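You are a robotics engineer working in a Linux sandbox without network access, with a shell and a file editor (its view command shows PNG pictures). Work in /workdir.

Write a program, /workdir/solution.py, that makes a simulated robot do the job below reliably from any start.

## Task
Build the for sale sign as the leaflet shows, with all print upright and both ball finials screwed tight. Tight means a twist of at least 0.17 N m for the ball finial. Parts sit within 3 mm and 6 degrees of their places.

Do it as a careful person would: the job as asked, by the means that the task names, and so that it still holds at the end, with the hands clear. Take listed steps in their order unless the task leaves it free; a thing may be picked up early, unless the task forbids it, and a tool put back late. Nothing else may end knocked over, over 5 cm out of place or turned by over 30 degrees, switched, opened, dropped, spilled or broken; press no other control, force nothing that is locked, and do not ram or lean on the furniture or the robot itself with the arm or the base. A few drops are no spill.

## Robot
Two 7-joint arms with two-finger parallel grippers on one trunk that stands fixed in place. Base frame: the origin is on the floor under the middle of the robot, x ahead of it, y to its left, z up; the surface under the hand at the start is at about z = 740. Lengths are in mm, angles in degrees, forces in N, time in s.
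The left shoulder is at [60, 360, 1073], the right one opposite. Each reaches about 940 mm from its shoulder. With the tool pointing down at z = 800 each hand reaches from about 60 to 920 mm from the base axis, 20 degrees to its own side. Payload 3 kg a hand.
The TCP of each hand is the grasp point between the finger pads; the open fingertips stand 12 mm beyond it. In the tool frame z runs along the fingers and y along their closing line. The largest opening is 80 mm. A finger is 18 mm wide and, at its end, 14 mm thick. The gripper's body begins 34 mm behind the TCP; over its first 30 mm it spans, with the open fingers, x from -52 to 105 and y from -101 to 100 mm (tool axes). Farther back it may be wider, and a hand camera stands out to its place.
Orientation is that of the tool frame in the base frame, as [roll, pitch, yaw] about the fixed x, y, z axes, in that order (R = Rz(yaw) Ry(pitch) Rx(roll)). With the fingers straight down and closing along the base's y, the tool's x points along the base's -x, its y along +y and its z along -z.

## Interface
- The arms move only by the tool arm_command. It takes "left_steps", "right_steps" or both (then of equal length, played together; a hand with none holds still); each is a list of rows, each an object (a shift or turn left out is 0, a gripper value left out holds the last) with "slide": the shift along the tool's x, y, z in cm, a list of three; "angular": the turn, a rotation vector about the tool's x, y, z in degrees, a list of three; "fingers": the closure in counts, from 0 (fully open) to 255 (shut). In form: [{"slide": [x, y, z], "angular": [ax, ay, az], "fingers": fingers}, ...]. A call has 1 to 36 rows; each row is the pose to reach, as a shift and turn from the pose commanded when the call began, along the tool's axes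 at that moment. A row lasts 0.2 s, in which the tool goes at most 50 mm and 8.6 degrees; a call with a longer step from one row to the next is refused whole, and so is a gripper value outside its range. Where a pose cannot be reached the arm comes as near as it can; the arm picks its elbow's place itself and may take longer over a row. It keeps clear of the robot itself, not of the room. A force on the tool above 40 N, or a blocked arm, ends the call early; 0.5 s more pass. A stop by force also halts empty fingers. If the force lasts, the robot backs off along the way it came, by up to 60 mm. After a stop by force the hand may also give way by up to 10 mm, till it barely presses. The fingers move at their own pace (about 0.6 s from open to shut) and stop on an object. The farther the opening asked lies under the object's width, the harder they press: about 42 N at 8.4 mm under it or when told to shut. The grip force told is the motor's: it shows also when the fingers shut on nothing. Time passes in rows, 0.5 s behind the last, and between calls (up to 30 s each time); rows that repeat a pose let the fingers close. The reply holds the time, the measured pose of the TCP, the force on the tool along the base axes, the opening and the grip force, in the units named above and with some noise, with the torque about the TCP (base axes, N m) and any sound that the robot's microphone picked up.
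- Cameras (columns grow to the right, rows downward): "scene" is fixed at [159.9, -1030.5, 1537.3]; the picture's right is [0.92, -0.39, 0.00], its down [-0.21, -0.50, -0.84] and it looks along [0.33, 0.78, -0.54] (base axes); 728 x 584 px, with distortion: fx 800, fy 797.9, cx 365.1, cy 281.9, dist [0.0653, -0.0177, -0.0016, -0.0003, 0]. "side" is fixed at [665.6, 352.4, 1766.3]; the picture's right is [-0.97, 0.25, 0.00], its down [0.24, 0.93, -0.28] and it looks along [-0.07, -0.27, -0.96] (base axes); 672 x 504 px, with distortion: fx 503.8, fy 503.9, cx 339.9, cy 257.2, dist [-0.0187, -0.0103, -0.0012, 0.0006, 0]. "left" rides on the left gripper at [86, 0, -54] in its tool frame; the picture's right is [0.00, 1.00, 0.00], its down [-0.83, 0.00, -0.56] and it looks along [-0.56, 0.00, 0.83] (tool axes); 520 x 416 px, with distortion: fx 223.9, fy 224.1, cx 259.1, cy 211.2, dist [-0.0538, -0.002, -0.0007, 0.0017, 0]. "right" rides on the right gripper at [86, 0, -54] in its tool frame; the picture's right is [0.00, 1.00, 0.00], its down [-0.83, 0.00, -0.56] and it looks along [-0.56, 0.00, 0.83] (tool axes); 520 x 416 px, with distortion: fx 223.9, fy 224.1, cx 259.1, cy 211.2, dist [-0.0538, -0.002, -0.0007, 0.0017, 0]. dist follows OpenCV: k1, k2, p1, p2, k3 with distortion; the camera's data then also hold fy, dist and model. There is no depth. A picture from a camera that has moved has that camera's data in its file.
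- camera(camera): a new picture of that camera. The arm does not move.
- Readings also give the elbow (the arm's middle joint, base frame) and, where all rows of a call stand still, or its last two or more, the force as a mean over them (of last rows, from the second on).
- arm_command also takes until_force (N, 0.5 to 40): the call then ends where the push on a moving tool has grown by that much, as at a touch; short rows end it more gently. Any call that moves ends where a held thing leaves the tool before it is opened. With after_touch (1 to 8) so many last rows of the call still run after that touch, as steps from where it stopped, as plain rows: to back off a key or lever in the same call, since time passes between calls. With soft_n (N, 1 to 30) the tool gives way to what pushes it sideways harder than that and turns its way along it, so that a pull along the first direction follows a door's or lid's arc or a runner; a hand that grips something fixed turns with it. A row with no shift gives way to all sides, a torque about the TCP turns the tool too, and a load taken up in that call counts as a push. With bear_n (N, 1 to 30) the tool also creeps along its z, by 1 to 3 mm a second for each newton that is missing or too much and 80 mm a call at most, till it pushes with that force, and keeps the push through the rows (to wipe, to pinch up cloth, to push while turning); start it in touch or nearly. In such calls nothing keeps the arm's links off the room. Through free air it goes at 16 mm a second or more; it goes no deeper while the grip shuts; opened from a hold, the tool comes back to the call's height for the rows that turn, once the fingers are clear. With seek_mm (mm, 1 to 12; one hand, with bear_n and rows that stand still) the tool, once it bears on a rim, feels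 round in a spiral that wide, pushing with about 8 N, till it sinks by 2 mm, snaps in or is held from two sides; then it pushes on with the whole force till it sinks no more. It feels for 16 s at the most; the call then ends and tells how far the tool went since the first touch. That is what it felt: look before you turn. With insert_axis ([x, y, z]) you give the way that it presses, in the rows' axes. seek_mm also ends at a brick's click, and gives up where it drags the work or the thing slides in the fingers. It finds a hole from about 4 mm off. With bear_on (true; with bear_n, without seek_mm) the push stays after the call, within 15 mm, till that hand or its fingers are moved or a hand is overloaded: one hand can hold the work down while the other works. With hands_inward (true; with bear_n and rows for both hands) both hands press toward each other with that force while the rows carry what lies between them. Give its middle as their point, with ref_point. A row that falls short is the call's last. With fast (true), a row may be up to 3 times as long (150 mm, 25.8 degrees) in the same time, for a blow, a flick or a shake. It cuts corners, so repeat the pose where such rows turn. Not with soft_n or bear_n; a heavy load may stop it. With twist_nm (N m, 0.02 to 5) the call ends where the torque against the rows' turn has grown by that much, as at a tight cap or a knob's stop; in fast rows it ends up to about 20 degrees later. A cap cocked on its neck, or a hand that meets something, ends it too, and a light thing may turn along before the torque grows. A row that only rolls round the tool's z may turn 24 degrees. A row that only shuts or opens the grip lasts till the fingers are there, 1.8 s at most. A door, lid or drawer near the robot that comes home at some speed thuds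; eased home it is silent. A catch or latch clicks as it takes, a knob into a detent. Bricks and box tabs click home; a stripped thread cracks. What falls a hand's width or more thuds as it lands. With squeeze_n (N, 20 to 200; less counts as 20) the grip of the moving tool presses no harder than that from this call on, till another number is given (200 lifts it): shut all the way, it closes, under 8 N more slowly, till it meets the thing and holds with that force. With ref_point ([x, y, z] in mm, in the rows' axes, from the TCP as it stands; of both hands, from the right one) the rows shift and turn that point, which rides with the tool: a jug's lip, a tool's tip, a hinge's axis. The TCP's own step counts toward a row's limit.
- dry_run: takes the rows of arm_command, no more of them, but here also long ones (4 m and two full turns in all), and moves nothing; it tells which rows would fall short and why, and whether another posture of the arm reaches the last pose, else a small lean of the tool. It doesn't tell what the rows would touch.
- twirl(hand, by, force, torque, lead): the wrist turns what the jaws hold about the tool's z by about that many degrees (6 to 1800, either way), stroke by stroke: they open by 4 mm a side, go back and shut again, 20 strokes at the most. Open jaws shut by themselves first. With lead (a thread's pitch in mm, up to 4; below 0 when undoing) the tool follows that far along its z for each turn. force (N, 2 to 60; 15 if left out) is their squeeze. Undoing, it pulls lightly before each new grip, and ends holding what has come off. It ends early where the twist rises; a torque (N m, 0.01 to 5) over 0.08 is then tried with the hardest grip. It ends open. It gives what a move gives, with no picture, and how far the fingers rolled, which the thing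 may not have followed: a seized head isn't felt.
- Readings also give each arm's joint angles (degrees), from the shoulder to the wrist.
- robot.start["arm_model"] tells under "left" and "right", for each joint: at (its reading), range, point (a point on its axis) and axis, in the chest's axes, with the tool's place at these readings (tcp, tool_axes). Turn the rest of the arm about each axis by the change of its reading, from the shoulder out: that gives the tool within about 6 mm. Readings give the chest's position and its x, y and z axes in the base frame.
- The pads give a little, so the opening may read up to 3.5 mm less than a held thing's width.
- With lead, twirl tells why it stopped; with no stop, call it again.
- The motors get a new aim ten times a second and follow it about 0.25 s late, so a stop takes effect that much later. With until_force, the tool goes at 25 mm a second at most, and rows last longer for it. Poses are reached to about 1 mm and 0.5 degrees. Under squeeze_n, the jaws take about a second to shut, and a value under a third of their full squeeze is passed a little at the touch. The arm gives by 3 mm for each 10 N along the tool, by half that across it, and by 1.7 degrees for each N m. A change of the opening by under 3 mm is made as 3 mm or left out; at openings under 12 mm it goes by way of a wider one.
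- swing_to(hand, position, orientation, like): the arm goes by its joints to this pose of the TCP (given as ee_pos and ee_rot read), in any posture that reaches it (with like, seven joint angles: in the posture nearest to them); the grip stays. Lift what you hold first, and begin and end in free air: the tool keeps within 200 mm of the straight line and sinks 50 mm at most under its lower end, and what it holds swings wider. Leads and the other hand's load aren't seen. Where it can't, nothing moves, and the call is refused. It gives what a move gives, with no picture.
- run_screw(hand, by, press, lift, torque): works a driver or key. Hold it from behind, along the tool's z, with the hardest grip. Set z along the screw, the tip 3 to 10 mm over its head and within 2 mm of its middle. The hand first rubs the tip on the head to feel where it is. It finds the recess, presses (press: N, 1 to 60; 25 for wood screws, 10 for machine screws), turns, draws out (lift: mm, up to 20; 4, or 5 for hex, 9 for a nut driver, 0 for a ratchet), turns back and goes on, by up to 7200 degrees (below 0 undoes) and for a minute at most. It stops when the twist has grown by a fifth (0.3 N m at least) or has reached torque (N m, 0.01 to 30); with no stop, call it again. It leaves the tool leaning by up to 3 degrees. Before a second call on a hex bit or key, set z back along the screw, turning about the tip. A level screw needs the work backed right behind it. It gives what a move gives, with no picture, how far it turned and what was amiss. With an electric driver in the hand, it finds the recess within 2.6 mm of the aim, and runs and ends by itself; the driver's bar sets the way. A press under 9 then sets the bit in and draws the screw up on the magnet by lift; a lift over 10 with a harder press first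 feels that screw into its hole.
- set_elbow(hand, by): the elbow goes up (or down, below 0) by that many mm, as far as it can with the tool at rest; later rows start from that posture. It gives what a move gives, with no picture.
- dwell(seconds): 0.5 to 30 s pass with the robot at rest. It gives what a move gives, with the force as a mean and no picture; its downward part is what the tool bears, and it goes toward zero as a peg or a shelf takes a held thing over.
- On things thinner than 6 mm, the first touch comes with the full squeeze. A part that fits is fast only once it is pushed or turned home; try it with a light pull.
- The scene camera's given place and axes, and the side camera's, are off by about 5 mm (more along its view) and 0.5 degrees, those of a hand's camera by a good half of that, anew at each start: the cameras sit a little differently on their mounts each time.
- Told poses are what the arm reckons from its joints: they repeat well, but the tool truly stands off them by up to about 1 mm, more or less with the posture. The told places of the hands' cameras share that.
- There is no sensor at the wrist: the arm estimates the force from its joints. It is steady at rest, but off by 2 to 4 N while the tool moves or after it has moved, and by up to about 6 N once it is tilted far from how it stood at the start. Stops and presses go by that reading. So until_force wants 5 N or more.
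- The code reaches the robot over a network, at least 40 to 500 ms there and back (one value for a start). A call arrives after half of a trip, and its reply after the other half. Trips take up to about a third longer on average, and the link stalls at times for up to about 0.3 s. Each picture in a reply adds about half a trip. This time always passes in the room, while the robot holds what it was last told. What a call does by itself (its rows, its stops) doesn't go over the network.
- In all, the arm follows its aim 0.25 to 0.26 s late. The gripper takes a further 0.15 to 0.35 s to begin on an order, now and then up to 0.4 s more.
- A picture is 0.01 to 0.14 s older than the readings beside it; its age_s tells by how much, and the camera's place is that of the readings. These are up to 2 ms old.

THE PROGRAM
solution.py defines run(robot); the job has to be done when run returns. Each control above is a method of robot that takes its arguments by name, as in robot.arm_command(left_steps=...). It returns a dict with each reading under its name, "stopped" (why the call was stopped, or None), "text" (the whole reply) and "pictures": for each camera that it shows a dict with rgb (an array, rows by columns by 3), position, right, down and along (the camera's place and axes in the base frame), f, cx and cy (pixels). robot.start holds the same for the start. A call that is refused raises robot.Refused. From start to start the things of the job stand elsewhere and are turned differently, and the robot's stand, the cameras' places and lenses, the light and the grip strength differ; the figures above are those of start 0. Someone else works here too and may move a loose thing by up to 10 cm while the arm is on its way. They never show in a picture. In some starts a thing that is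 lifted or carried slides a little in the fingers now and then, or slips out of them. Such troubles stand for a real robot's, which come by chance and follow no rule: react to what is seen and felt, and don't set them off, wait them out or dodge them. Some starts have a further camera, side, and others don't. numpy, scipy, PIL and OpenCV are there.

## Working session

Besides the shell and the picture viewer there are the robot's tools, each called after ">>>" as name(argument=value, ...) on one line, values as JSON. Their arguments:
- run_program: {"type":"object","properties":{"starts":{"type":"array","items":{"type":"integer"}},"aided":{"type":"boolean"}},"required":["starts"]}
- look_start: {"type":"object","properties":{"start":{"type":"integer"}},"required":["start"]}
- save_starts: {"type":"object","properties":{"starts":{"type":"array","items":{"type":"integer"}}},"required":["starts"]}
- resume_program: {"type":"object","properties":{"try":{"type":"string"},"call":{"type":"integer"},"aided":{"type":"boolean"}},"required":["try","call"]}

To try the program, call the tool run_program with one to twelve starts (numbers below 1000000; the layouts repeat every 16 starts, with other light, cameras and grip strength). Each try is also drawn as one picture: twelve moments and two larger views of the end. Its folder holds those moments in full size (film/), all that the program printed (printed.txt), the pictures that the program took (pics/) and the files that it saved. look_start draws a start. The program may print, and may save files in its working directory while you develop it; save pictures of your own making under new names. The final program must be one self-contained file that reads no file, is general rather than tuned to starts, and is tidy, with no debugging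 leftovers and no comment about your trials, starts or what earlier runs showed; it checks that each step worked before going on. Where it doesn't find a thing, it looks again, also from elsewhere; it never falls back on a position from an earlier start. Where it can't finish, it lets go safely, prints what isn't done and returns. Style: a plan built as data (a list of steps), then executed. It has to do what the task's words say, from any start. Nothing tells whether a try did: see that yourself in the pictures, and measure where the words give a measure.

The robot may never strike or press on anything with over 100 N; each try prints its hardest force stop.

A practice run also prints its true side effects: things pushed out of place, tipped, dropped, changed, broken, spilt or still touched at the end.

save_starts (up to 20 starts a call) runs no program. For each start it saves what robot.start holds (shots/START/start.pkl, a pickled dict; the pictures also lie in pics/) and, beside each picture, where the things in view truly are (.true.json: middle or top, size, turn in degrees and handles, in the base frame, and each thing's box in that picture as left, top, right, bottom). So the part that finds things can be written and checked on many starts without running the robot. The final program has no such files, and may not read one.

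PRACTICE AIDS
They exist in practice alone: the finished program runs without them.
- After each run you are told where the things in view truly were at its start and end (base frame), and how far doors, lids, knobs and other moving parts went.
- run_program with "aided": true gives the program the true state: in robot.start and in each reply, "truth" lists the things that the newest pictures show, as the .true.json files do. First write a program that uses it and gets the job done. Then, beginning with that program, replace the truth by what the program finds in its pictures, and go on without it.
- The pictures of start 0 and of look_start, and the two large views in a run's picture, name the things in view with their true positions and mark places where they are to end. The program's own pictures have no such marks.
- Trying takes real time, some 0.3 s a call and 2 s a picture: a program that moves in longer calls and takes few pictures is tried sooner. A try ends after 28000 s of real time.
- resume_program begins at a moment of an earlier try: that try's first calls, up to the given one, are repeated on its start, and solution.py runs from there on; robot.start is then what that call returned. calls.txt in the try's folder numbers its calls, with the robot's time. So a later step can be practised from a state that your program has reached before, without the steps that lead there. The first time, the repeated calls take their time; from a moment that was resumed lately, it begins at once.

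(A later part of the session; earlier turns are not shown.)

```bash
cd /workdir; cat src/f_finding.py; cat dev/hook.py
```

```text
# ---------------------------------------------------------------- fitting shapes to pictures

MOUNT_PLAY = np.array([0.1, 0.1, 0.1, 0.35, 0.35, 0.35])    # by how much a camera may sit off its mount, as seen from the TCP


def twisted(twist, pivot):
    """The motion of a shift and a turn (six numbers) about a pivot pose."""
    return pivot @ pose(twist[:3], spun(twist[3:])) @ inv(pivot)


# Body: a kind of thing at a pose, with the boxes that may hide it.
Body = namedtuple("Body", "kind pose blinds")


class Outline:
    """Points along the contour of a thing and the rims of its holes, as far as one view shows them."""

    def __init__(self, view, kind, at, blinds, focus=None):
        self.view, self.kind = view, kind
        local_eye = carry(inv(at), view.eye())
        self.scale = min(view.focal[0] / np.linalg.norm(local_eye - kind.centre[:3, 3]), 2.5)       # pixels a mm
        loops = []
        for solid in kind.solids:
            rays = solid - local_eye
            axes = np.linalg.svd(np.clip(0, rays.min(0), rays.max(0))[None] + 1e-3 * rays.mean(0))[2]
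            loops.append(solid[cv2.convexHull(np.float32(rays @ axes[1:].T / (rays @ axes[:1].T)), returnPoints=False)[:, 0]])
        loops += [mark for mark in kind.marks if unit(local_eye - mark.mean(0))[2] > 0.35]
        starts, ends = np.vstack(loops), np.vstack([np.roll(loop, -1, 0) for loop in loops])
        loop = np.repeat(np.arange(len(loops)), [len(loop) for loop in loops])
        length = np.linalg.norm(view.project(carry(at, ends)) - view.project(carry(at, starts)), axis=1)
        number = np.clip(length / 2.5, 1, 80).astype(int)
        edge = np.repeat(np.arange(len(number)), number)
        along = (np.concatenate([np.arange(n) for n in number]) + 0.5) / number[edge]
        own = starts[edge] + along[:, None] * (ends - starts)[edge]
        points, loop = carry(at, own), loop[edge]
        pixels = view.project(points)
        normals = unit(view.project(carry(at, own + 0.5 * unit(ends - starts)[edge])) - pixels)[:, ::-1] * (1, -1)
        inward = view.project(carry(at, own + 0.02 * (np.array([one.mean(0) for one in loops])[loop] - own))) - pixels
        normals *= -np.sign((normals * inward).sum(1))[:, None]
        blinds = np.concatenate([blinds, view.blinds])
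        keep = view.frames(pixels) & ~hidden(view.eye(), points, blinds) & (distances(points, blinds).min(-1, initial=9) > 1)
        for index in range(len(kind.solids)):
            hull = pixels[loop == index].astype(np.float32)
            for i in np.nonzero(keep & (loop != index) & (loop < len(kind.solids)))[0]:
                keep[i] = cv2.pointPolygonTest(hull, tuple(pixels[i]), True) < -1
        self.points, self.pixels, self.normals, self.edge = (values[keep] for values in (points, pixels, normals, edge))
        self.contour = loop[keep] < len(kind.solids)
        self.weight = np.minimum(length / number / 2.5, 1)[self.edge]
        if focus is not None:
            self.weight *= 0.1 + 0.9 / (1 + (distances(self.points, focus).min(-1) / 40) ** 2)

    def across(self, image, offsets):
        return self.view.sample(image, self.pixels[:, None] + offsets[:, None] * self.normals[:, None])

    def contrast(self, offsets):
        """How much more the picture is of the thing's colour within an edge so far out than beyond it."""
        tint, light = self.view.colour(self.kind.colour), self.view.light
        within = np.maximum(self.across(tint, offsets - 1.2), 0.8 * self.across(tint, offsets - 1.2 - 1.3 * self.scale))
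        beyond = self.across(tint, offsets + 2.6)
        rim = (3 * (self.across(light, offsets + 1.5) - self.across(light, offsets - 1.5))).clip(-1, 1)
        step = within - beyond + within * beyond * abs(rim) / 2
        return np.where(self.contour[:, None], np.maximum(step, 0.7 * abs(rim)) if self.kind.shiny else step, rim)

    def edges(self, reach):
        """How far out the picture's edges lie, and how clear they are."""
        offsets = np.arange(-reach - 0.5, reach + 0.6, 0.5)
        slope = np.linalg.norm(self.across(self.view.rgb, offsets + 0.5) - self.across(self.view.rgb, offsets - 0.5), axis=2)
        near = (abs(np.subtract.outer(*[np.arange(len(slope))] * 2)) < 3) & np.equal.outer(self.edge, self.edge)
        slope, gate = (near @ values / near.sum(1, keepdims=True) for values in (slope, 0.25 + self.contrast(offsets).clip(0)))
        peak = (slope[:, 1:-1] >= slope[:, :-2]) & (slope[:, 1:-1] > slope[:, 2:])
        merit = peak * (slope ** 0.5 * gate * np.exp(-(offsets / reach) ** 2))[:, 1:-1]
        rows, best = np.arange(len(slope)), merit.argmax(1) + 1
        before, top, after = (slope[rows, best + i] for i in (-1, 0, 1))
        found = offsets[best] + (0.25 * (after - before) / np.maximum(2 * top - before - after, 1e-6)).clip(-0.3, 0.3)
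        return found, peak.any(1) * self.weight * np.minimum(top / 20, 1) * np.minimum(gate[rows, best], 1)

    def shifts(self, motions):
        """How far out the points move in the picture with each of some small motions."""
        return np.array([((self.view.project(carry(motion, self.points)) - self.pixels) * self.normals).sum(1)
                         for motion in motions]).T


class Match:
    """The pose of one body, or of several as a whole, fitted to pictures.

    play: by how much it may be off along and about the axes of a pivot (level and through its middle, if not given).
    focus: boxes near which its edges count the most.
    """

    def __init__(self, bodies, views, play, pivot=None, focus=None):
        self.bodies, self.views, self.focus = bodies, views, focus
        self.pose, self.motion = bodies[0].pose, np.eye(4)
        self.agreement = self.support = 0.0     # how much of the edges found, and of the whole outline, fits closely
        self.pivot = pose((self.pose @ bodies[0].kind.centre)[:3, 3]) if pivot is None else pivot
        self.play, self.amounts = np.diag(play).astype(float), np.zeros(6)

    def outlines(self):
        outlines = (Outline(view, kind, self.motion @ at, blinds, self.focus)
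                    for view in self.views for kind, at, blinds in self.bodies)
        return [outline for outline in outlines if outline.weight.sum() > 3]

    def shifts(self, outline):
        return 50 * outline.shifts([twisted(twist / 50, self.pivot) for twist in self.play])

    def move(self, amounts):
        motion = twisted(amounts @ self.play, self.pivot)
        self.pose, self.motion, self.amounts = motion @ self.pose, motion @ self.motion, self.amounts + amounts
        self.pivot = moved(self.pivot, carry(motion, self.pivot[:3, 3]) - self.pivot[:3, 3])

    def slide(self, span=1.0, axes=(0, 1, 5)):
        """Tries poses all over the play of some axes and takes the one at which the colours agree best."""
        outlines, offsets = self.outlines(), np.arange(-24, 24.1, 0.5)
        grid = np.linspace(-span, span, 13 if len(axes) > 2 else 25)
        trials = np.array(list(itertools.product(*(grid if k in axes else [0] for k in range(6)))), np.float32)
        score = -0.5 * np.linalg.norm(trials + self.amounts, axis=1)
        for outline in outlines:
            index = (trials @ np.float32(2 * self.shifts(outline).T) + 48.5).astype(int).clip(0, 96)
            score += outline.contrast(offsets)[np.arange(index.shape[1]), index] @ outline.weight
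        self.move(trials[score.argmax()])
        return self

    def alone(self, outline):
        """How far out the edges lie if the thing is fitted to this one view by itself, and how surely."""
        own = Match([self.bodies[0]._replace(pose=self.pose)], [outline.view], (16, 16, 0, 0, 0, 4)).slide().slide(0.3).snap()
        return outline.shifts([own.motion])[:, 0], outline.weight * max(own.score(), 0) * own.agreement ** 4

    def snap(self, mounts=None):
        """Draws the outline onto the edges in the pictures. Given the cameras' mounts, it fits these along."""
        done = np.r_[self.amounts, np.zeros(13)]
        columns = {"right": slice(6, 12), "left": slice(12, 18)} if mounts else {}
        for reach in (10.0, 4.0, 3.0, 2.0, 2.0, 2.0) if mounts else (3.0, 2.0, 2.0):
            rows, offsets, weights = [np.zeros((0, 19))], [[]], [[]]
            outlines = self.outlines()
            for outline in outlines:
                row = np.zeros((len(outline.points), 19))
                row[:, :6], row[:, -1] = self.shifts(outline), 0.15 * outline.contour
                if mounts:
                    nudges = [twisted(-twist / 10, outline.view.tool) for twist in np.diag(MOUNT_PLAY)]
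                    row[:, columns[outline.view.side]] = 10 * outline.shifts(nudges)
                offset, weight = self.alone(outline) if reach > 4 else outline.edges(reach)
                rows, offsets, weights = rows + [row], offsets + [offset], weights + [weight]
            rows, offsets, weights = (np.concatenate(values) for values in (rows, offsets, weights))
            step = np.zeros(19)
            for scale in max(reach / 2, 1) * np.array([1.5, 1.0, 0.6, 0.4, 0.4]):
                trust = weights / (1 + ((offsets - rows @ step) / scale) ** 2)
                step = np.linalg.solve(rows.T @ (trust[:, None] * rows) + np.eye(19), rows.T @ (trust * offsets) - done)
            done[:18] += step[:18]
            self.move(step[:6])
            for side, column in columns.items():
                mounts[side] = twisted(step[column] * MOUNT_PLAY, np.eye(4)) @ mounts[side]
        fitting = weights @ (abs(offsets - rows @ step) < 0.8)
        self.agreement = fitting / max(weights.sum(), 1)
        self.support = fitting / (sum(outline.weight.sum() for outline in outlines) + 3)
        return self

    def score(self):
        """How well the pictures show the thing at this pose: about 0 if it is not there, up to 1."""
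        outlines = self.outlines()
        total = sum(outline.contrast(np.zeros(1))[:, 0] @ outline.weight for outline in outlines)
        return total / (sum(outline.weight.sum() for outline in outlines) + 3)


# ---------------------------------------------------------------- searching the table

CELL = 3.0
WORK_AREA = np.array([(325.0, -640.0), (1080.0, 530.0)])
SEEN = 0.15             # the least score at which a thing counts as seen


def floor_plan(views, colour, height, known, area=WORK_AREA):
    """How much each cell of a level plane is of a colour, in the mean of the views. Known things are left out."""
    x, y = np.meshgrid(*(np.arange(low, high, CELL) for low, high in area.T), indexing="ij")
    cells = np.dstack([x, y, np.full(x.shape, height)])
    total, weight = np.zeros(x.shape), np.full(x.shape, 0.2)
    for view in views:
        pixels = view.project(cells)
        clear = view.sample(view.free & (1 - cv2.dilate(view.cover(known), np.ones((3, 3)))), pixels, cv2.INTER_NEAREST)
        clear = clear * np.minimum(400 / np.linalg.norm(cells - view.eye(), axis=-1), 1.3) ** 3
        total += clear * view.sample(view.colour(colour), pixels)
        weight += clear
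    return cells, np.float32(total / weight)


def search(kind, rest, views, known):
    """The likeliest poses of a thing that rests so, anywhere and turned any way: matches, the best first."""
    low, high = bounds(rest @ kind.boxes[0])
    height = min(carry(rest, np.vstack(kind.solids))[:, 2].mean() + 0.15 * (high - low)[2], high[2])
    height = low[2] if kind is KINDS["leaflet"] else height
    cells, plan = floor_plan(views, kind.colour, height, known)
    half = (high - low)[:2] / 2
    span = np.arange(-int(np.hypot(*half) / CELL) - 6, int(np.hypot(*half) / CELL) + 7) * CELL
    yaws, responses = np.arange(0, 180, 7.5 if half.max() > 30 else 22.5), []
    for yaw in yaws:
        beyond = abs(np.dstack(np.meshgrid(span, span, indexing="ij")) @ turn("z", yaw)[:2, :2]) - half
        within = beyond.max(-1) < 1
        flanks = [(abs(beyond[..., k] - 11) < 5) & (beyond[..., 1 - k] < 5) for k in (0, 1)]
        template = within / within.sum() - sum(flank / flank.sum() for flank in flanks) / 2
        responses.append(cv2.filter2D(plan ** 1.5, -1, template, borderType=cv2.BORDER_REPLICATE))
    best, found = np.max(responses, 0), []
    for _ in range(4):
        i, j = np.unravel_index(best.argmax(), best.shape)
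        if best[i, j] < 0.1:
            break
        best[np.linalg.norm(cells - cells[i, j], axis=-1) < max(25, 0.7 * half.max())] = 0
        yaw = yaws[np.argmax([response[i, j] for response in responses])]
        for flip in (0,) if len(kind.turns) > 1 and rest[2, 2] > 0.9 else (0, 180):
            at = flat(*cells[i, j, :2], 0, yaw + flip) @ moved(rest, -(low + high) / 2 * (1, 1, 0))
            leeway = max(12, half.max() / 5)
            match = Match([Body(kind, at, known)], views, (leeway, leeway, 0, 0, 0, np.clip(900 / half.max(), 8, 25)))
            found.append(match.slide().slide(0.7).slide(0.25).snap())
    return sorted(found, key=lambda match: -match.score())


def clutter_in(views, known):
    """Boxes round the other things that lie on the table, band by band."""
    cells, plan = floor_plan(views, "foreign", TABLE + 25, known)
    solid = ndimage.binary_opening(plan > 0.8, iterations=3)
    boxes = []
    for first in range(0, len(solid), 20):
        band = solid[first:first + 20]
        labels, count = ndimage.label(ndimage.binary_closing(np.pad(band.any(0), 9), iterations=8)[9:-9])
        for label in range(1, count + 1):
            x, y, _ = cells[first:first + 20][band & (labels == label)].T
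            boxes.append(box((x.min() - 4, x.max() + 4), (y.min() - 4, y.max() + 4), (TABLE, TABLE + 45)))
    return np.array(boxes).reshape(-1, 4, 4)


# ---------------------------------------------------------------- finding a part that may lie any way

WIDE_AREA = np.array([(270.0, -700.0), (1080.0, 640.0)])
HUNTING_GROUND = np.stack(np.meshgrid(*(np.arange(low, high, 6) for low, high in WIDE_AREA.T),
                                      TABLE + np.array([3, 12, 26, 45, 75, 120, 175]), indexing="ij"), -1)
BOX_TURNS = Rotation.create_group("O").as_matrix().round()


def backdrop(views, colour, known):
    """The cells of the table's plane at which a colour shows that belongs to none of the known things."""
    seen = ndimage.binary_opening(floor_plan(views, colour, TABLE, known, WIDE_AREA)[1] > 0.2, iterations=2)
    return np.float32(ndimage.binary_dilation(seen, iterations=5))


class Clues:
    """What one view says for and against a lost part's being at some points. Its colour's `backdrop` says nothing."""

    def __init__(self, view, kind, known, backdrop):
        def enlarged(values):
            return cv2.resize(np.float32(values), view.free.shape[::-1], interpolation=cv2.INTER_NEAREST)
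        self.view, rays = view, view.rays(3)
        owners = [thing for thing in known for _ in thing.kind.boxes]
        depths = crossings(view.eye(), rays, np.concatenate([TABLE_TOP[None]] + [thing.boxes() for thing in known]))
        depth, nearest = depths.min(-1).clip(0, 9999), depths.argmin(-1)
        cells = np.float32(((view.eye() + rays * depth[..., None])[..., :2] - WIDE_AREA[0]) / CELL)
        explained = enlarged((nearest == 0) * cv2.remap(backdrop, cells[..., 1], cells[..., 0], cv2.INTER_NEAREST, borderValue=1))
        for index, thing in enumerate(owners, 1):
            plain = thing.name in ("base", "rack", "stand")
            cover = cv2.dilate(enlarged(nearest == index), np.ones((5, 5)))
            explained = np.maximum(explained, cover * (view.colour(thing.kind.colour) if plain else 1))
        gap = 15 if kind.colour in PRINTED else 5
        tint = cv2.morphologyEx(cv2.blur(view.colour(kind.colour), (2, 2)), cv2.MORPH_CLOSE, np.ones((gap, gap)))
        self.gain = np.float32((tint * (1 - explained) - (1 - tint)) * view.free)
        self.depth = enlarged(depth) * view.free

    def at(self, points):
        """How much speaks for each point, from -1 to 1, and whether it is in sight."""
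        pixels, far = self.view.project(points), np.linalg.norm(points - self.view.eye(), axis=-1)
        shown = far < self.view.sample(self.depth, pixels, cv2.INTER_NEAREST) + 4
        return shown * self.view.sample(self.gain, pixels), shown

    def weight(self, points):
        return np.minimum(350 / np.linalg.norm(points - self.view.eye(), axis=-1), 1.6) ** 2


def likely_spots(clues, kind, supports, count=4):
    """The points at which most speaks for a lost part, on the table or on some supporting boxes."""
    total, weight = 0.0, 0.3
    for clue in clues:
        (gain, shown), counts = clue.at(HUNTING_GROUND), clue.weight(HUNTING_GROUND)
        total, weight = total + counts * gain.clip(-0.4), weight + counts * shown
    spread = np.clip(np.sort(kind.size)[1] / 14, 1, 3)
    heat = ndimage.gaussian_filter((total / weight).clip(0) ** 2, (spread, spread, 0))
    warm = heat > 0.003
    heat[warm] *= distances(HUNTING_GROUND[warm], supports).min(-1) < kind.size.max() / 2
    for _ in range(count):
        spot = HUNTING_GROUND.reshape(-1, 3)[heat.argmax()]
        if heat.max() > 0.003:
            yield spot
        heat[np.linalg.norm((HUNTING_GROUND - spot)[..., :2], axis=-1) < 25 + kind.size.max() / 2] = 0


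@functools.lru_cache(None)
def skin(kind):
    """Points all over a kind's box, from its middle, and the patches that they stand for as vectors along the normal."""
    points, patches = [], []
    for k, sense in itertools.product(range(3), (-1, 1)):
        cuts = np.clip(kind.size // 7, 1, 10).astype(int)
        lines = [[sense / 2] if i == k else (np.arange(cuts[i]) + 0.5) / cuts[i] - 0.5 for i in range(3)]
        face = np.array(list(itertools.product(*lines))) * kind.size
        points.append(face * (0.8, 0.8, 1) if kind.round else face)
        patches.append(np.tile(sense * np.eye(3)[k] * np.prod(kind.size) / kind.size[k] / len(face), (len(face), 1)))
    return np.vstack(points), np.vstack(patches)


def swarm(clues, kind, spot, guesses=()):
    """The pose near a spot at which a part covers most of its colour, found by trial and refinement; and how well."""
    chance, (points, patches) = np.random.default_rng(0), skin(kind)
    clues = sorted(clues, key=lambda clue: -clue.weight(spot) * clue.at(spot + 10 * CORNERS)[1].sum())[:7]

    def merits(rots, places):
        merit, most = 0.0, 1e-3
        for clue in clues:
            area = np.maximum(np.einsum("nij,ni->nj", rots, unit(clue.view.eye() - places)) @ patches.T, 0)
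            n, k = np.nonzero(area)
            gain = clue.at(np.einsum("nij,nj->ni", rots[n], points[k]) + places[n])[0]
            merit += clue.weight(spot) * np.bincount(n, area[n, k] * gain, len(rots))
            most += clue.weight(spot) * area.sum(1)
        return merit, merit / most
    rests = turn("z", chance.uniform(0, 360, 1600)) @ BOX_TURNS[chance.integers(24, size=1600)]
    rots = np.concatenate([rests, Rotation.random(1200, random_state=0).as_matrix()])
    places = spot + chance.normal(0, 4 + kind.size.max() / 10, (len(rots), 3)) * (1, 1, 0.4)
    for guess in guesses:
        rots, places = np.r_[rots, [guess[:3, :3]] * 5], np.r_[places, [(guess @ kind.centre)[:3, 3]] * 5]
    for stride in 0.78 ** np.arange(14):
        places = spot + (places - spot).clip(-15 - kind.size.max() / 2, 15 + kind.size.max() / 2)
        places[:, 2] = np.maximum(places[:, 2], TABLE + abs(rots[:, 2]) @ kind.size / 2 - 1)
        merit, share = merits(rots, places)
        best = np.argsort(-merit)[:int(10 + 70 * stride)]
        found = pose(places[best[0]], rots[best[0]]) @ inv(kind.centre), share[best[0]]
        parents = np.resize(best, 600)
        noise = stride * chance.uniform(0.2, 1, (600, 1)) * chance.normal(size=(600, 6)) * (np.arange(600) >= len(best))[:, None]
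        places = places[parents] + 14 * noise[:, :3]
        rots = rots[parents] @ spun(noise[:, 3:] * np.minimum(1500 / (kind.size.sum() - kind.size), 40))
    return found


def print_agreement(kind, at, views, blinds):
    """How well the bands of ink on a part show where they should, if it has this pose."""
    total = 0.0
    for face, sense, view in itertools.product({ink.face for ink in kind.ink}, (1, -1), views):
        k = "xyz".index(face)
        across, along = {"x": (1, 2), "y": (0, 2), "z": (0, 1)}[face]
        low, high = bounds(kind.boxes[0])
        lines = [[high[i] if sense > 0 else low[i]] if i == k else np.arange(low[i] + 1.5, high[i] - 1.4) for i in range(3)]
        own = np.stack(np.meshgrid(*lines), -1).reshape(-1, 3)
        points = carry(at, own)
        sight = view.eye() - points.mean(0)
        facing = sense * unit(sight) @ at[:3, k]
        shown = view.sees(view.project(points)) & ~hidden(view.eye(), points + 2 * sense * at[:3, k], blinds)
        if facing > 0.3 and shown.mean() > 0.3 and (face, sense) != ("z", -1):
            shade = sum(ink.shade * (abs(own[:, across]) < ink.length / 2) * (own[:, along] > ink.low) * (own[:, along] < ink.high)
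                        for ink in kind.ink if ink.face == face)
            shade = 0.6 * (shade[shown] - shade[shown].mean())
            seen = view.sample(view.light, view.project(points[shown]))
            total += facing * (250 / np.linalg.norm(sight)) ** 2 * shade @ (seen - shade / 2) / len(own)
    return total




# ================= dev hook
import pickle as _pk, time as _tm
np.set_printoptions(suppress=True,linewidth=220,precision=1)
_LOG=open('log.txt','w')
def log(*a): print(*a,file=_LOG,flush=True)
NAMES={'sign base':'base','phone strip':'strip','for sale panel':'panel','open house plate':'plate','green feature tile':'green tile','teal feature tile':'teal tile','orange feature tile':'orange tile','grooved post':'post','top rail':'rail','card holder':'holder','business card pack':'pack','desk pen':'pen','ball finial':'finial','slotted panel holder':'rack','post holder':'stand'}
_SAID={}
def compare(b,arm,blinds):
    s=b.robot;out=[]
    s.pic.update(belief=[(t.name,t.pose,t.fitted,t is b.held) for t in b.scene.things],mounts=dict(b.scene.mounts),grip=b.hold and b.hold.grip,blinds=blinds,tone=b.tones[arm.side],tools={k:a.at for k,a in b.arms.items()},steps=[t.steps and PLAN.index(t.steps[0]) for t in b.scene.things]);_pk.dump(s.pic,s.f);s.f.flush()
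    for t in s.truth or []:
        mine=[m for m in b.scene.named(NAMES.get(t['name'])) if m.pose is not None]
        if not mine: continue
        c=np.array(t['centre']);m=min(mine,key=lambda m:np.linalg.norm(m.middle()-c));d=c-m.middle()
        if m.name=='base': d[2]=0
        dt=t['tilt']-np.degrees(np.arccos(m.pose[2,2].clip(-1,1)))
        dy=0 if m.kind.round else (t['yaw']-yaw_of(m.pose)+90)%180-90
        if m is b.held: out.append(f'HELD {m.name} tool{d@arm.at[:3,:3]} dz {d[2]:.1f} dtilt {dt:.0f} dyaw {dy:.1f}')
        elif np.linalg.norm(np.r_[d,dt/2,dy/2]-_SAID.get(id(m),0))>2.3:
            _SAID[id(m)]=np.r_[d,dt/2,dy/2];out.append(f'TRUE {m.name} {d} dtilt {dt:.0f} dyaw {dy:.0f}')
    log(f'  #{s.n} camera {arm.side}',*out)
class Spy:
    def __init__(s,robot): s.r=robot;s.start=robot.start;s.Refused=robot.Refused;s.n=0;s.last=robot.start;s.f=open('pics.pkl','wb')
    def __getattr__(s,name):
        def call(**kw):
            try: r=getattr(s.r,name)(**kw)
            except s.Refused as e: log('  REFUSED',name,str(e)[:300]);raise
            s.n+=1
            if name=='camera':
                c=dict(r['pictures'][kw['camera']]);c.update(side=kw['camera'],n=s.n,truth=r.get('truth'),last={k:v for k,v in s.last.items() if k.startswith(('left_','right_','time'))})
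                s.truth=r.get('truth');s.pic=c;return r
            if name=='dry_run': return r
            s.last=r
            skip=('left_','right_','chest','time','left joints','right joints','stops so far','truth')
            txt=' | '.join(l[:200] for l in r['text'].split('\n') if l and not l.startswith(skip)).replace("the force on the tool changed by as much as was asked; the commanded pose now lies on the row's line, as far along as the tool got",'TOUCH')
            for side in [kw['hand']] if 'hand' in kw else [k[:-6] for k in kw if k.endswith('_steps')] or ['left','right']:
                opt={k:v for k,v in kw.items() if k not in('hand','position','orientation','like','insert_axis') and not k.endswith('_steps')}
                st=kw.get(side+'_steps',[])
                if st and 'fingers' in st[-1]: opt['f']=round(80-st[-1]['fingers']/255*80)
                log(f'  #{s.n} {r["time"]:.0f}s {name[:5]} {side[0]} n{len(st)}',r[side+'_ee_pos'],'F',r[side+'_wrist_force'],'o',r[side+'_opening'],opt or '',txt)
            return r
        return call
```

```bash
cd /workdir; cat src/d_planner.py
```

```text
# ---------------------------------------------------------------- choosing grips and ways

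TRANSIT = 1100.0        # height of the TCP while an arm swings
MEETING = (480.0, 0.0, 1150.0)      # where one hand gives a part to the other
STAND_OFF = 130.0       # from how far a hand comes straight at a part that the other holds
FINGER_ROOM = 5.0       # the least by which the fingers open wider than the part
REGRIP_COST = 25.0
AWKWARD = 20.0          # a pick that costs more is made early, while there is room for it
LOOSE = ("rail", "holder", "pack", "finial")

Grips = namedtuple("Grips", "tools width cost bearing zone")
Site = namedtuple("Site", "poses costs slide")
# Reach: an arm swings to its perch in the posture `joints`, and goes on straight over `hover` to `tool`.
Reach = namedtuple("Reach", "cost part tool hover perch joints")
Choice = namedtuple("Choice", "cost side grip width reach")
# Move: where a held part goes next: to its "seat", to the "table", or to the other "hand", the taker.
Move = namedtuple("Move", "cost goal reach taker", defaults=[None])


def some(grips, index):
    return Grips(*(values[index] for values in grips))


def grip_spots(low, high, size):
    """Places for the TCP along one side of a face; in some the fingertips end just short of the far side."""
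    middle = (low + high) / 2
    if high - low < 10:
        return middle + np.array([0, 3.5, -3.5, 12.6 - size / 2, size / 2 - 12.6])
    inset = np.array([d for d in (-5, -2, 1, 5, 10) if d < (high - low) / 2])
    offset = np.array([d for d in (-60, -40, -20, -10, 0, 10, 20, 40, 60) if abs(d) < (high - low) / 2 - 12 or d == 0])
    return np.concatenate([low + inset, high - inset, middle + offset])


@functools.lru_cache(None)
def grips_of(kind):
    """All ways to pinch a kind of thing, as tool poses in its frame."""
    pad = np.array(list(itertools.product(np.linspace(-8, 8, 9), [0], np.linspace(-6, 11, 10))))
    found = []
    for k in [k for k in range(kind.round, 3) if kind.size[k] < 70]:
        low, high = bounds(kind.boxes[0])
        closing = np.eye(3)[k]
        low[k] = high[k] = (low[k] + high[k]) / 2
        if kind.round:
            low[:2], high[:2] = -3 * (1 - closing[:2]), 3 * (1 - closing[:2])
        if k < 2:
            high[2] = kind.neck
        spots = np.array(list(itertools.product(*([low[i]] if i == k else grip_spots(low[i], high[i], kind.size[i])
                                                  for i in range(3)))))
        zones = np.digitize((spots - (low + high) / 2) / kind.size, (-0.21, 0.21)) @ (1, 3, 9)
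        most = np.prod(np.minimum(np.delete(high - low, k) / 19, 1))
        for bearing, (angle, flip) in enumerate(itertools.product(np.arange(0, 360, 7.5), (1, -1)), 100 * k):
            way = spun(closing * angle) @ np.roll(closing, 1)
            tools = pose(spots, np.c_[np.cross(flip * closing, way), flip * closing, way])
            touch = pad @ tools[0, :3, :3].T + spots[:, None]
            hold = np.minimum(((touch > low - 1e-6) & (touch < high + 1e-6)).all(2).mean(1) / most, 1)
            cost = 8 * (1 - hold) ** 2 + np.linalg.norm(spots[:, :2], axis=1) / 25 + 4 * (k == 2)
            found += [(tools[i], kind.size[k], cost[i], bearing, zones[i]) for i in np.nonzero(hold > 0.33)[0]]
    grips = Grips(*map(np.array, zip(*found)))
    return some(grips, clearance(grips.tools[:, None] @ HAND, kind.boxes) > 1)


def shortlist(groups, cost, each):
    """Indices of the cheapest few in each group."""
    order = np.lexsort((cost, groups))
    order = order[np.isfinite(cost[order])]
    return order[np.arange(len(order)) - np.searchsorted(groups[order], groups[order]) < each]


def cheapest(ways):
    return min(filter(None, ways), key=lambda way: way.cost, default=None)


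def unlike(choices, count):
    """The cheapest choices, leaving out those that are much like a cheaper one."""
    kept = []
    for choice in sorted(choices, key=lambda choice: choice.cost):
        if len(kept) < count and not any(other.side == choice.side and alike(other.grip, choice.grip) for other in kept):
            kept.append(choice)
    return kept


def site_at(kind, at, slide=0.0):
    return Site(at @ kind.turns, np.zeros(len(kind.turns)), slide)


def site_of(part):
    """Where a part is to be picked. A board in the rack has play and may be leaned a little."""
    site = site_at(part.kind, part.pose)
    if part.name not in ("strip", "panel", "plate") or not part.holder:
        return site
    leans = np.array([0, -2.5, 2.5, -5, 5])
    poses = (site.poses[:, None] @ pose(rot=turn("x", leans))).reshape(-1, 4, 4)
    return site._replace(poses=poses, costs=np.tile(abs(leans) ** 2 / 2 + abs(leans), len(site.poses)))


def askew(part):
    """Wide grips on a lying round part, with a site at which it counts as turned a little."""
    grips, about = grips_of(part.kind), pose(part.middle())
    lying = part.kind.round and abs(part.pose[2, 2]) < 0.5
    grips = some(grips, (grips.width == part.kind.size[1]) & lying)
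    poses = about @ pose(rot=turn("z", np.array([-35, -20, 0, 20, 35]))) @ inv(about) @ part.pose
    return grips._replace(width=np.full(len(grips.width), 45.0)), Site(poses, np.array([4, 1, 0, 1, 4]), 0.0)


def other_side(side):
    return "left" if side == "right" else "right"


def room_between(giver, takers):
    """The gap between a hand on a part and each of the hands that might come for it, also while they part."""
    grips, widths = np.array([taker.grip for taker in takers]), np.array([taker.width for taker in takers])
    gaps = np.where(grips[:, :3, 2] @ giver.grip[:3, 2] < 0.4, 12.0, 0.0)
    for coming, going in ((0, 0), (25, 0), (0, 25), (55, 0), (0, 55)):
        live = np.nonzero(gaps > 2)[0]
        hands = (grips[live] @ pose((0, 0, -coming)))[:, None] @ hand_boxes(widths[live] + 14)
        held = giver.grip @ pose((0, 0, -going)) @ hand_boxes(giver.width + 14)
        gaps[live] = np.minimum(gaps[live], clearance(hands, held, 12.0))
    return gaps


def crowding(gaps):
    return np.where(gaps > 2, (12 - gaps) ** 2 / 20, np.inf)


class Planner:
    """Chooses arm, grip and way for each part, among the things as they are known."""

    def __init__(self, chains, things, clutter=NO_BOXES, shunned=()):
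        self.chains, self.things, self.clutter = chains, things, clutter
        self.shunned = list(shunned)        # tool poses at which something has failed
        self.base = next(thing for thing in things if thing.name == "base")

    def obstacles(self, *but):
        known = [thing.boxes() for thing in self.things if thing.pose is not None and thing not in but]
        return np.concatenate([TABLE_TOP[None], self.clutter, *known])

    def sign(self):
        return [thing for thing in self.things if thing.fitted]

    def sky(self):
        """A height above all the work."""
        tops = [bounds(thing.boxes())[1][0, 2] for thing in self.sign() if thing.pose is not None]
        return 12 + max(tops, default=TABLE)

    def seat(self, step):
        return site_at(KINDS[step.part], self.base.pose @ pose(step.seat), step.slide)

    def spare(self, name):
        return [thing for thing in self.things if thing.name == name and not thing.fitted]

    # ---- one hand at one site

    def hand_room(self, part, grips, site, least=0.4):
        """For each grip and each pose of the site: the cost for the hand, and the lowest tool pose it may take."""
        tools = site.poses @ grips.tools[:, None]
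        cost = np.full(tools.shape[:2], np.inf)
        g, s = np.nonzero((abs(tools[..., 2, 1]) < (0.14 if part.kind.round else 1)) & (tools[..., 2, 2] < -0.42))
        obstacles = self.obstacles(part)
        for lift in np.linspace(0, site.slide, 9 if site.slide else 1):
            raised = moved(tools[g, s], (0, 0, lift))
            gap = clearance(raised[:, None] @ hand_boxes(grips.width[g] + FINGER_ROOM), obstacles, 5.0)
            free = gap > (least if lift == site.slide else 0.4)
            tilt = np.degrees(np.arccos(-raised[free, 2, 2].clip(-1, 1)))
            slid = 12 * (lift / site.slide) ** 2 if site.slide else 0
            cost[g[free], s[free]] = site.costs[s[free]] + (tilt / 35) ** 2 + (5 - gap[free]) ** 2 / 6 + slid
            tools[g[free], s[free]] = raised[free]
            g, s = g[~free], s[~free]
        return cost + 10 * sum(alike(tools, failed) for failed in self.shunned), tools

    def stretch(self, side, tools):
        slack = self.chains[side].slack(tools)
        return np.where(slack > 3, np.maximum(0, 30 - slack) ** 2 / 100, np.inf)

    def perches(self, side, hovers):
        """Poses high above the hover poses, drawn in as far as the arm's reach needs."""
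        chain = self.chains[side]
        perches = hovers.copy()
        perches[:, 2, 3] = np.maximum(TRANSIT, hovers[:, 2, 3] + 50)
        inward = unit((chain.shoulder - perches[:, :3, 3]) * (1, 1, 0))
        perches[:, :3, 3] += inward * np.clip(25 - chain.slack(perches), 0, 70)[:, None]
        return perches

    def arm_room(self, side, tools, ways, obstacles):
        """The strain of an arm that comes to the tool poses by ways (from near to far), and its posture at the farthest."""
        chain = self.chains[side]
        joints, strain = chain.solve(tools)
        gap = link_clearance(chain, joints, obstacles)
        strain += np.where(gap > 6, (30 - gap) ** 2 / 50, np.inf)
        for farther in ways:
            ok = np.isfinite(strain)
            there, more = chain.solve(farther[ok], joints[ok])
            more[(abs(there - joints[ok]).max(1, initial=0) > 50) | (link_clearance(chain, there, obstacles) < 6)] = np.inf
            joints[ok], strain[ok] = there, np.maximum(strain[ok], more)
        return strain, joints

    def from_above(self, side, tools, hovers, obstacles):
        """The strain of an arm that comes down from its perch over the hover to the tool pose, with perch and posture."""
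        perches = self.perches(side, hovers)
        strain, joints = self.arm_room(side, tools, (hovers, perches), obstacles)
        return strain, perches, joints

    def reaches(self, side, part, grips, site, cost, tools):
        """The best way for one arm to the site with each grip (None where it has none)."""
        cost = cost + self.stretch(side, tools)
        g, s = np.nonzero(np.isfinite(cost))
        low = tools[g, s]
        held = low @ inv(grips.tools[g])
        foot = np.minimum(bounds(held @ part.kind.boxes[0])[0][:, 2], bounds(low[:, None] @ hand_boxes(0))[0][..., 2].min(1))
        hovers = pose(np.outer(np.maximum(self.sky() - foot, 20), UP)) @ low
        strain, perches, joints = self.from_above(side, low, hovers, self.obstacles(part))
        total = cost[g, s] + strain
        best = [None] * len(cost)
        for i in np.argsort(-total):
            if np.isfinite(total[i]):
                best[g[i]] = Reach(total[i], site.poses[s[i]], low[i], hovers[i], perches[i], joints[i])
        return best

    def ways(self, side, part, grips, site, least=0.4):
        return self.reaches(side, part, grips, site, *self.hand_room(part, grips, site, least))

    def choices(self, part, sites, grips=None, varied=False):
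        """Promising grips with which an arm reaches all of the sites, each with its way to the first."""
        grips = grips or grips_of(part.kind)
        rooms = [self.hand_room(part, grips, site) for site in sites]
        found = []
        for side in self.chains:
            guess = grips.cost + sum((cost + self.stretch(side, tools)).min(1) for cost, tools in rooms)
            index = shortlist(27 * grips.bearing + grips.zone, guess, 1) if varied else shortlist(grips.bearing, guess, 3)
            ways = [self.reaches(side, part, some(grips, index), site, cost[index], tools[index])
                    for site, (cost, tools) in zip(sites, rooms)]
            found += [Choice(grips.cost[i] + sum(way.cost for way in row), side, grips.tools[i], grips.width[i], row[0])
                      for i, row in zip(index, zip(*ways)) if all(row)]
        return found

    def with_grips(self, part, choices, site, least=0.4):
        """Each of the choices whose grip also serves at another site, with its way there."""
        for side in self.chains:
            own = [choice for choice in choices if choice.side == side]
            if own:
                grips = Grips(np.array([choice.grip for choice in own]), np.array([choice.width for choice in own]), 0, 0, 0)
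                yield from ((choice, way) for choice, way in zip(own, self.ways(side, part, grips, site, least)) if way)

    def ease(self, part):
        """The cost of the easiest way to take a part."""
        return min((choice.reach.cost for choice in self.choices(part, [site_of(part)])), default=np.inf)

    def fetch(self, part):
        """A wide grip on a lying round part, and the pose to which it slides the part nearer; or None."""
        grips, site = askew(part)
        found = []
        for choice, length in itertools.product(self.choices(part, [site], grips), (50, 25)):
            shift = length * unit((self.chains[choice.side].shoulder - part.middle()) * (1, 1, 0)) + UP
            end = moved(choice.reach.tool, shift)
            load = np.concatenate([end @ hand_boxes(50), moved(part.boxes(), shift)])
            if clearance(load[None], self.obstacles(part)[1:])[0] > 3:
                found.append((choice._replace(cost=choice.cost + 100 / length), end))
        return min(found, key=lambda way: way[0].cost, default=None)

    # ---- changing the grip

    def open_sites(self, part, rests, keep_free=NO_BOXES):
        """Sites on the bare table where a part may be set down, resting in one of some ways."""
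        kind = part.kind
        obstacles = np.concatenate([self.obstacles(part)[1:], keep_free])
        spots = np.array(list(itertools.product(range(400, 761, 30), range(-450, 451, 30), [TABLE])))
        room = clearance(pose(spots)[:, None] @ block((2, 2, 100)), obstacles, kind.size.max() / 2 + 80)
        for y in (0, np.clip(part.pose[1, 3], -300, 300)):
            spot = spots[(room - np.linalg.norm(spots[:, :2] - (540, y), axis=1) / 5).argmax()]
            room[np.linalg.norm(spots - spot, axis=1) < 100] = -np.inf
            for rest in rests:
                for yaw in np.arange(0, 360 if rest[2, 2] < 0.9 else 360 / len(kind.turns), 45):
                    at = kind.resting(turn("z", yaw) @ rest, *spot[:2])
                    if clearance((at @ kind.boxes)[None], obstacles, 25.0)[0] > 20:
                        yield site_at(kind, at)

    def relays(self, part, starts, later, goal, keep_free=NO_BOXES, detour=np.inf):
        """Starts with moves to the table from which a second grip, among the things as they will be, leads to the goal.

        detour: the cost of a place from which no single grip does.
        """
        twin = later.things[self.things.index(part)]
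        ends = later.choices(twin, [goal])
        rests = [np.eye(3)] * part.kind.stands + [turn("y", 90)] * part.kind.round
< truncated lines 285-309 >
...t = cost.argmin()
        if cost[best] == np.inf:
            return None
        at, give, take = (poses[index[best]] for poses in (middles, gives, takes))
        back = take @ pose((0, 0, -STAND_OFF))
        taker = taker._replace(reach=Reach(0.0, at, take, back, back, postures[1][1][best]))
        return Move(REGRIP_COST + cost[best] + taker.cost, "hand", Reach(0.0, at, give, give, give, postures[0][0][best]), taker)

    def handovers(self, part, starts, goal):
        """Starts with moves to the other hand, from which the goal is reached in as few handovers as can be."""
        turns, grips = part.kind.turns[::3 if part.kind.round else 2], grips_of(part.kind)
        ends = [end._replace(grip=spin @ end.grip) for end in self.choices(part, [goal], varied=True) for spin in turns]
        spare = [i for i in shortlist(27 * grips.bearing + grips.zone, grips.cost, 1) if grips.bearing[i] % 100 // 2 % 3 == 0]
        for _ in range(3):
            pairs = []
            for start in unlike(starts, 50):
                takers = [end for end in ends if end.side != start.side]
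                extra = crowding(room_between(start, takers)) if takers else []
                pairs += [(start, taker) for taker in
                          unlike([end._replace(cost=end.cost + more) for end, more in zip(takers, extra) if more < np.inf], 3)]
            pairs.sort(key=lambda pair: pair[0].cost + pair[1].cost)
            found = list(itertools.islice(((start, move) for start, taker in pairs[:60]
                                           if (move := self.meeting(part, start, taker))), 6))
            if found or not ends:
                return found
            feeders = []
            for side in self.chains:
                mids = [Choice(grips.cost[i], other_side(side), grips.tools[i], grips.width[i], None) for i in spare]
                rest = np.min([np.full(len(mids), np.inf)] + [end.cost + crowding(room_between(end, mids))
                                                              for end in unlike([e for e in ends if e.side == side], 12)], 0)
                feeders += [mid._replace(cost=mid.cost + REGRIP_COST + more) for mid, more in zip(mids, rest) if more < np.inf]
            ends = feeders
        return []

    def regrips(self, part, starts, goal):
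        found = list(self.relays(part, starts, self, goal))
        return found if found and part.name == "finial" else found + self.handovers(part, starts, goal)

    # ---- whole ways

    def route(self, part, goal):
        """The best grip with which to take a part that has to go to a goal; or None."""
        found = self.choices(part, [site_of(part), goal])
        if not found or cheapest(found).cost > REGRIP_COST + 10:
            starts = self.choices(part, [site_of(part)], varied=True)
            found += [start._replace(cost=start.cost + move.cost) for start, move in self.regrips(part, starts, goal)]
        return cheapest(found)

    def onward(self, part, held, goal):
        """The next move for a part that an arm holds; or None."""
        found = [Move(way.cost, "seat", way) for _, way in self.with_grips(part, [held], goal, -1.5)]
        if not found or found[0].cost > REGRIP_COST + 25:
            found += [move for _, move in self.regrips(part, [held], goal)]
        return cheapest(found)

    def put_away(self, part, held):
        """A move that lays a held part on the table in any way; or None."""
        rests = [turn("x", 90), turn("x", -90), turn("y", 90), turn("y", -90), np.eye(3), turn("x", 180)]
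        return cheapest(Move(way.cost + (site.poses[0] @ part.kind.centre)[2, 3] - TABLE, "table", way)
                        for site in self.open_sites(part, rests) for _, way in self.with_grips(part, [held], site, -1.5))

    def upright_reach(self, part, at, height):
        """Side and way for a hand that comes straight down on a part, with room to turn round its axis."""
        tools = at @ pose((0, 0, height), pointing(np.arange(0, 360, 15.0)))
        found = []
        for side, chain in self.chains.items():
            hovers = moved(tools, (0, 0, 45))
            strain, perches, joints = self.from_above(side, tools, hovers, self.obstacles(part))
            cost = strain + self.stretch(side, tools) + ((joints[:, 6] - (chain.low[6] + chain.high[6]) / 2) / 60) ** 2
            i = cost.argmin()
            found.append((side, Reach(cost[i], at, tools[i], hovers[i], perches[i], joints[i])))
        return min(found, key=lambda way: way[1].cost)

    # ---- places to look from

    def lookouts(self, side, points, distance, dip, blinds, busy=NO_BOXES, facing=None):
        """Ways for a hand to places from which its camera sees some points, the best first; each well apart from the others.

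        It should look from about a distance and dip, and if asked along a line. blinds hide the view. busy: the other arm.
        """
        grid = itertools.product(range(0, 360, 15), (-25, -12, 0, 12, 25), range(0, 360, 45), (0.85, 1.0, 1.25, 1.55))
        yaw, steeper, roll, farther = np.array(list(grid), float).T
        sights = pointing(yaw, 90 - dip - steeper)
        eyes = points.mean(0) - sights[..., 2] * distance * farther[:, None]
        rots = sights @ turn("z", roll) @ turn("y", 25)
        tools = pose(eyes - rots @ LENS, rots)
        cost = self.stretch(side, tools) + (steeper / 15) ** 2 + 6 * abs(farther - 0.95) + 2 * (1 + rots[:, 2, 2]) ** 2
        if facing is not None:
            cost += (np.degrees(np.arccos(abs(sights[..., 2] @ facing).clip(0, 1))) / 28) ** 2
        live = np.nonzero((cost < 20) & (rots[:, 2, 2] < 0.3))[0]
        hovers = tools.copy()
        hovers[:, 2, 3] = np.maximum(tools[:, 2, 3], TRANSIT - 50)
        obstacles = np.concatenate([self.obstacles(), busy])
        for part in (0.0, 0.35, 0.7, 1.0):
            on_the_way = tools[live] + part * (self.perches(side, hovers[live]) - tools[live])
            live = live[clearance(on_the_way[:, None] @ hand_boxes(80), obstacles, 30.0) > 28]
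        unseen = hidden(eyes[live, None], points, blinds).mean(1)
        cost[live] += np.where(unseen < 0.65, 12 * unseen, np.inf)
        live = live[shortlist(yaw[live], cost[live], 25)]
        strain, perches, joints = self.from_above(side, tools[live], hovers[live], obstacles)
        cost = cost[live] + strain + 10 * sum(alike(tools[live], failed) for failed in self.shunned)
        while cost.min(initial=np.inf) < 40:
            i = cost.argmin()
            yield Reach(cost[i], None, tools[live[i]], hovers[live[i]], perches[i], joints[i])
            cost[sights[live, :, 2] @ sights[live[i], :, 2] > np.cos(np.radians(40))] = np.inf

    # ---- looking ahead

    def ahead(self, at, count, left=None):
        """The table as it will be with the base at this pose, once the first steps of the plan are done."""
        later = Planner(self.chains, [copy.copy(thing) for thing in self.things], self.clutter, self.shunned)
        shift_along(later.things, later.base, at)
        for step in pending(self.things):
            if isinstance(step, Fit) and PLAN.index(step) < count:
                part = next(twin for thing, twin in zip(self.things, later.things)
                            if twin.name == step.part and not twin.fitted and thing is not left)
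                part.pose, part.fitted, part.steps = at @ pose(step.seat), True, (step,)
        return later

    def sweep(self, goal):
        return np.array([between(self.base.pose, goal, part) for part in np.linspace(0, 1, 7)]) @ self.base.kind.boxes[0]

    def outlook(self, part, at):
        """The table as it will be when a part has its turn, with the base at this pose, and the part's seat."""
        step = [step for step in pending(self.things) if isinstance(step, Fit) and step.part == part.name][-1]
        later = self.ahead(at, PLAN.index(step), part)
        return later, later.seat(step)

    def loose(self):
        return [thing for thing in self.things if thing.name in LOOSE and not thing.fitted and thing.pose is not None]

    def hemmed_in(self, at):
        """The loose parts that will be hard to get at when their turn comes, with the base at this pose."""
        laters = [(part, self.outlook(part, at)[0]) for part in self.loose()]
        return [part for part, later in laters if later.ease(later.things[self.things.index(part)]) > AWKWARD]

    def hauls(self, goal):
        """Ways for both hands, each on a rod, to slide the base to a pose; or None."""
        path = np.array([between(self.base.pose, goal, part) for part in np.linspace(0, 1, 4)])
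        yaws, leans = np.array(list(itertools.product(range(0, 360, 15), (0, -20, -40, 20)))).T
        obstacles, pairs = self.obstacles(*self.sign()), []
        for rods in (RODS, RODS[::-1]):
            found = []
            for (side, chain), x in zip(self.chains.items(), rods):
                tools = path[:, None] @ pose((x, 40, 160), pointing(yaws, leans))
                hovers = moved(tools[0], (0, 0, 60))
                cost, perches, joints = self.from_above(side, tools[0], hovers, obstacles)
                hands, postures = tools[:, :, None] @ hand_boxes(40), [joints]
                for tool, hand in zip(tools, hands):
                    now, strain = chain.solve(tool, postures[-1])
                    blocked = (clearance(hand, obstacles) < 5) | (abs(now - postures[-1]).max(1) > 50)
                    cost = np.where(blocked, np.inf, np.maximum(cost, strain + self.stretch(side, tool)))
                    postures.append(now)
                found.append([(Reach(cost[i] + abs(leans[i]) / 40, goal, tools[0, i], hovers[i], perches[i], joints[i]),
                               hands[0, i], link_balls(chain, np.array(postures)[:, i]))
                              for i in np.argsort(cost)[:30] if cost[i] < 15])
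            pairs += itertools.product(*found)
        for (left, hand, (a, radii)), (right, other, (b, _)) in sorted(pairs, key=lambda pair: pair[0][0].cost + pair[1][0].cost):
            links = np.linalg.norm(a[:, :, None] - b[:, None], axis=-1) - radii[:, None] - radii
            if links.min() > 50 and clearance(hand[None], other, 50.0)[0] > 40:
                return dict(zip(self.chains, (left, right)))
        return None


class Siting:
    """Finds the nearest place for the base at which the arms reach every seat."""

    def __init__(self, planner):
        self.planner = planner
        self.loose = planner.loose()
        fixed = [thing for thing in planner.things if thing not in self.loose]
        self.fixed = Planner(planner.chains, fixed, planner.clutter).obstacles(*planner.sign())[1:]
        self.bare = planner.ahead(planner.base.pose, 0)
        for thing, twin in zip(planner.things, self.bare.things):
            twin.pose = twin.pose if thing in fixed else None
        self.tries = {count: self.worth_trying(count) for count, step in enumerate(PLAN) if isinstance(step, Fit)}
        self.tests = [functools.partial(self.seating, count) for count in range(len(PLAN))]
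        for part in self.loose:
            if self.bare.ease(part) > AWKWARD:
                self.tests.append(functools.partial(self.taking, part, self.worth_taking(part)))

    def worth_trying(self, count):
        """Arms and grips for a step; the cost of each includes that of getting the part into the grip."""
        step, now = PLAN[count], self.planner
        later = now.ahead(now.base.pose, count)
        part = later.spare(step.part)[0]
        sign, grips = Planner(now.chains, later.sign()), grips_of(part.kind)
        index = shortlist(grips.bearing, grips.cost + sign.hand_room(part, grips, sign.seat(step))[0].min(1), 1)
        price = 12.0 if part.holder and step.part != "strip" else 0.0
        regripped = [Choice(grips.cost[i] + price, side, grips.tools[i], grips.width[i], None)
                     for side in now.chains for i in index]
        direct = later.choices(part, [site_of(part)]) if price else []
        return [[choice._replace(cost=choice.cost - choice.reach.cost) for choice in direct], regripped]

    def worth_taking(self, part):
        """Choices and sites with which a loose part could be taken if the base and the posts were gone."""
        free = self.bare.ahead(moved(self.bare.base.pose, (0, 0, -500)), 2)
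        return [(free.choices(part, [site], grips), site, price)
                for grips, site, price in ((grips_of(part.kind), site_of(part), 0.0), (*askew(part), 5.0))]

    def taking(self, part, tries, at):
        """The cost of taking a hemmed-in part before or after the posts are up."""
        laters = [self.bare.ahead(at, count) for count in (0, 2)]
        return min([100.0] + [price + way.cost for later in laters for choices, site, price in tries
                              for _, way in later.with_grips(part, choices, site)])

    def seating(self, count, at):
        """The cost of a step of the plan."""
        step, later = PLAN[count], self.bare.ahead(at, count)
        if isinstance(step, Screw):
            return 2 * later.upright_reach(None, at @ pose(step.seat), 21)[1].cost
        part, cost = later.spare(step.part)[0], np.inf
        for choices in self.tries[count]:
            if choices and cost > 8 + cheapest(choices).cost:
                cost = min([cost] + [choice.cost + way.cost for choice, way in later.with_grips(part, choices, later.seat(step))])
        return cost

    def burden(self, at, limit):
        """How awkward the job is with the base at a pose; inf from the limit on."""
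        total = 0.0
        for index, test in enumerate(self.tests):
            total += max(0.0, test(at) - 8)
            if total >= limit:
                self.tests.insert(0, self.tests.pop(index))
                return np.inf
        return total

    def best(self):
        """The pose for the base."""
        start = self.planner.base.pose
        best, least = start, min(self.burden(start, 200.0), 200.0)
        moves = np.array(list(itertools.product(range(-240, 61, 30), range(-180, 181, 30), range(-90, 91, 15))), float)
        parts = np.linspace(0, 1, 7)[1:, None, None] * moves
        shifts = start[:3, 3] + parts * (1, 1, 0)
        paths = pose(shifts, turn("z", parts[..., 2]) @ start[:3, :3]).swapaxes(0, 1)
        sweeps = paths @ self.planner.base.kind.boxes[0]
        price = 35 + np.hypot(moves[:, 0], moves[:, 1]) / 15 + abs(moves[:, 2]) / 6
        for part in self.loose:
            price += 10 * (clearance(sweeps, part.boxes(), 20.0) < 15)
        price[clearance(sweeps, self.fixed, 15.0) < 12] = np.inf
        for index in np.argsort(price)[:500]:
            if price[index] >= least:
                break
            cost = price[index] + self.burden(paths[index, -1], least - price[index])
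            if cost < least and self.planner.hauls(paths[index, -1]):
                best, least = paths[index, -1], cost
        return best
```

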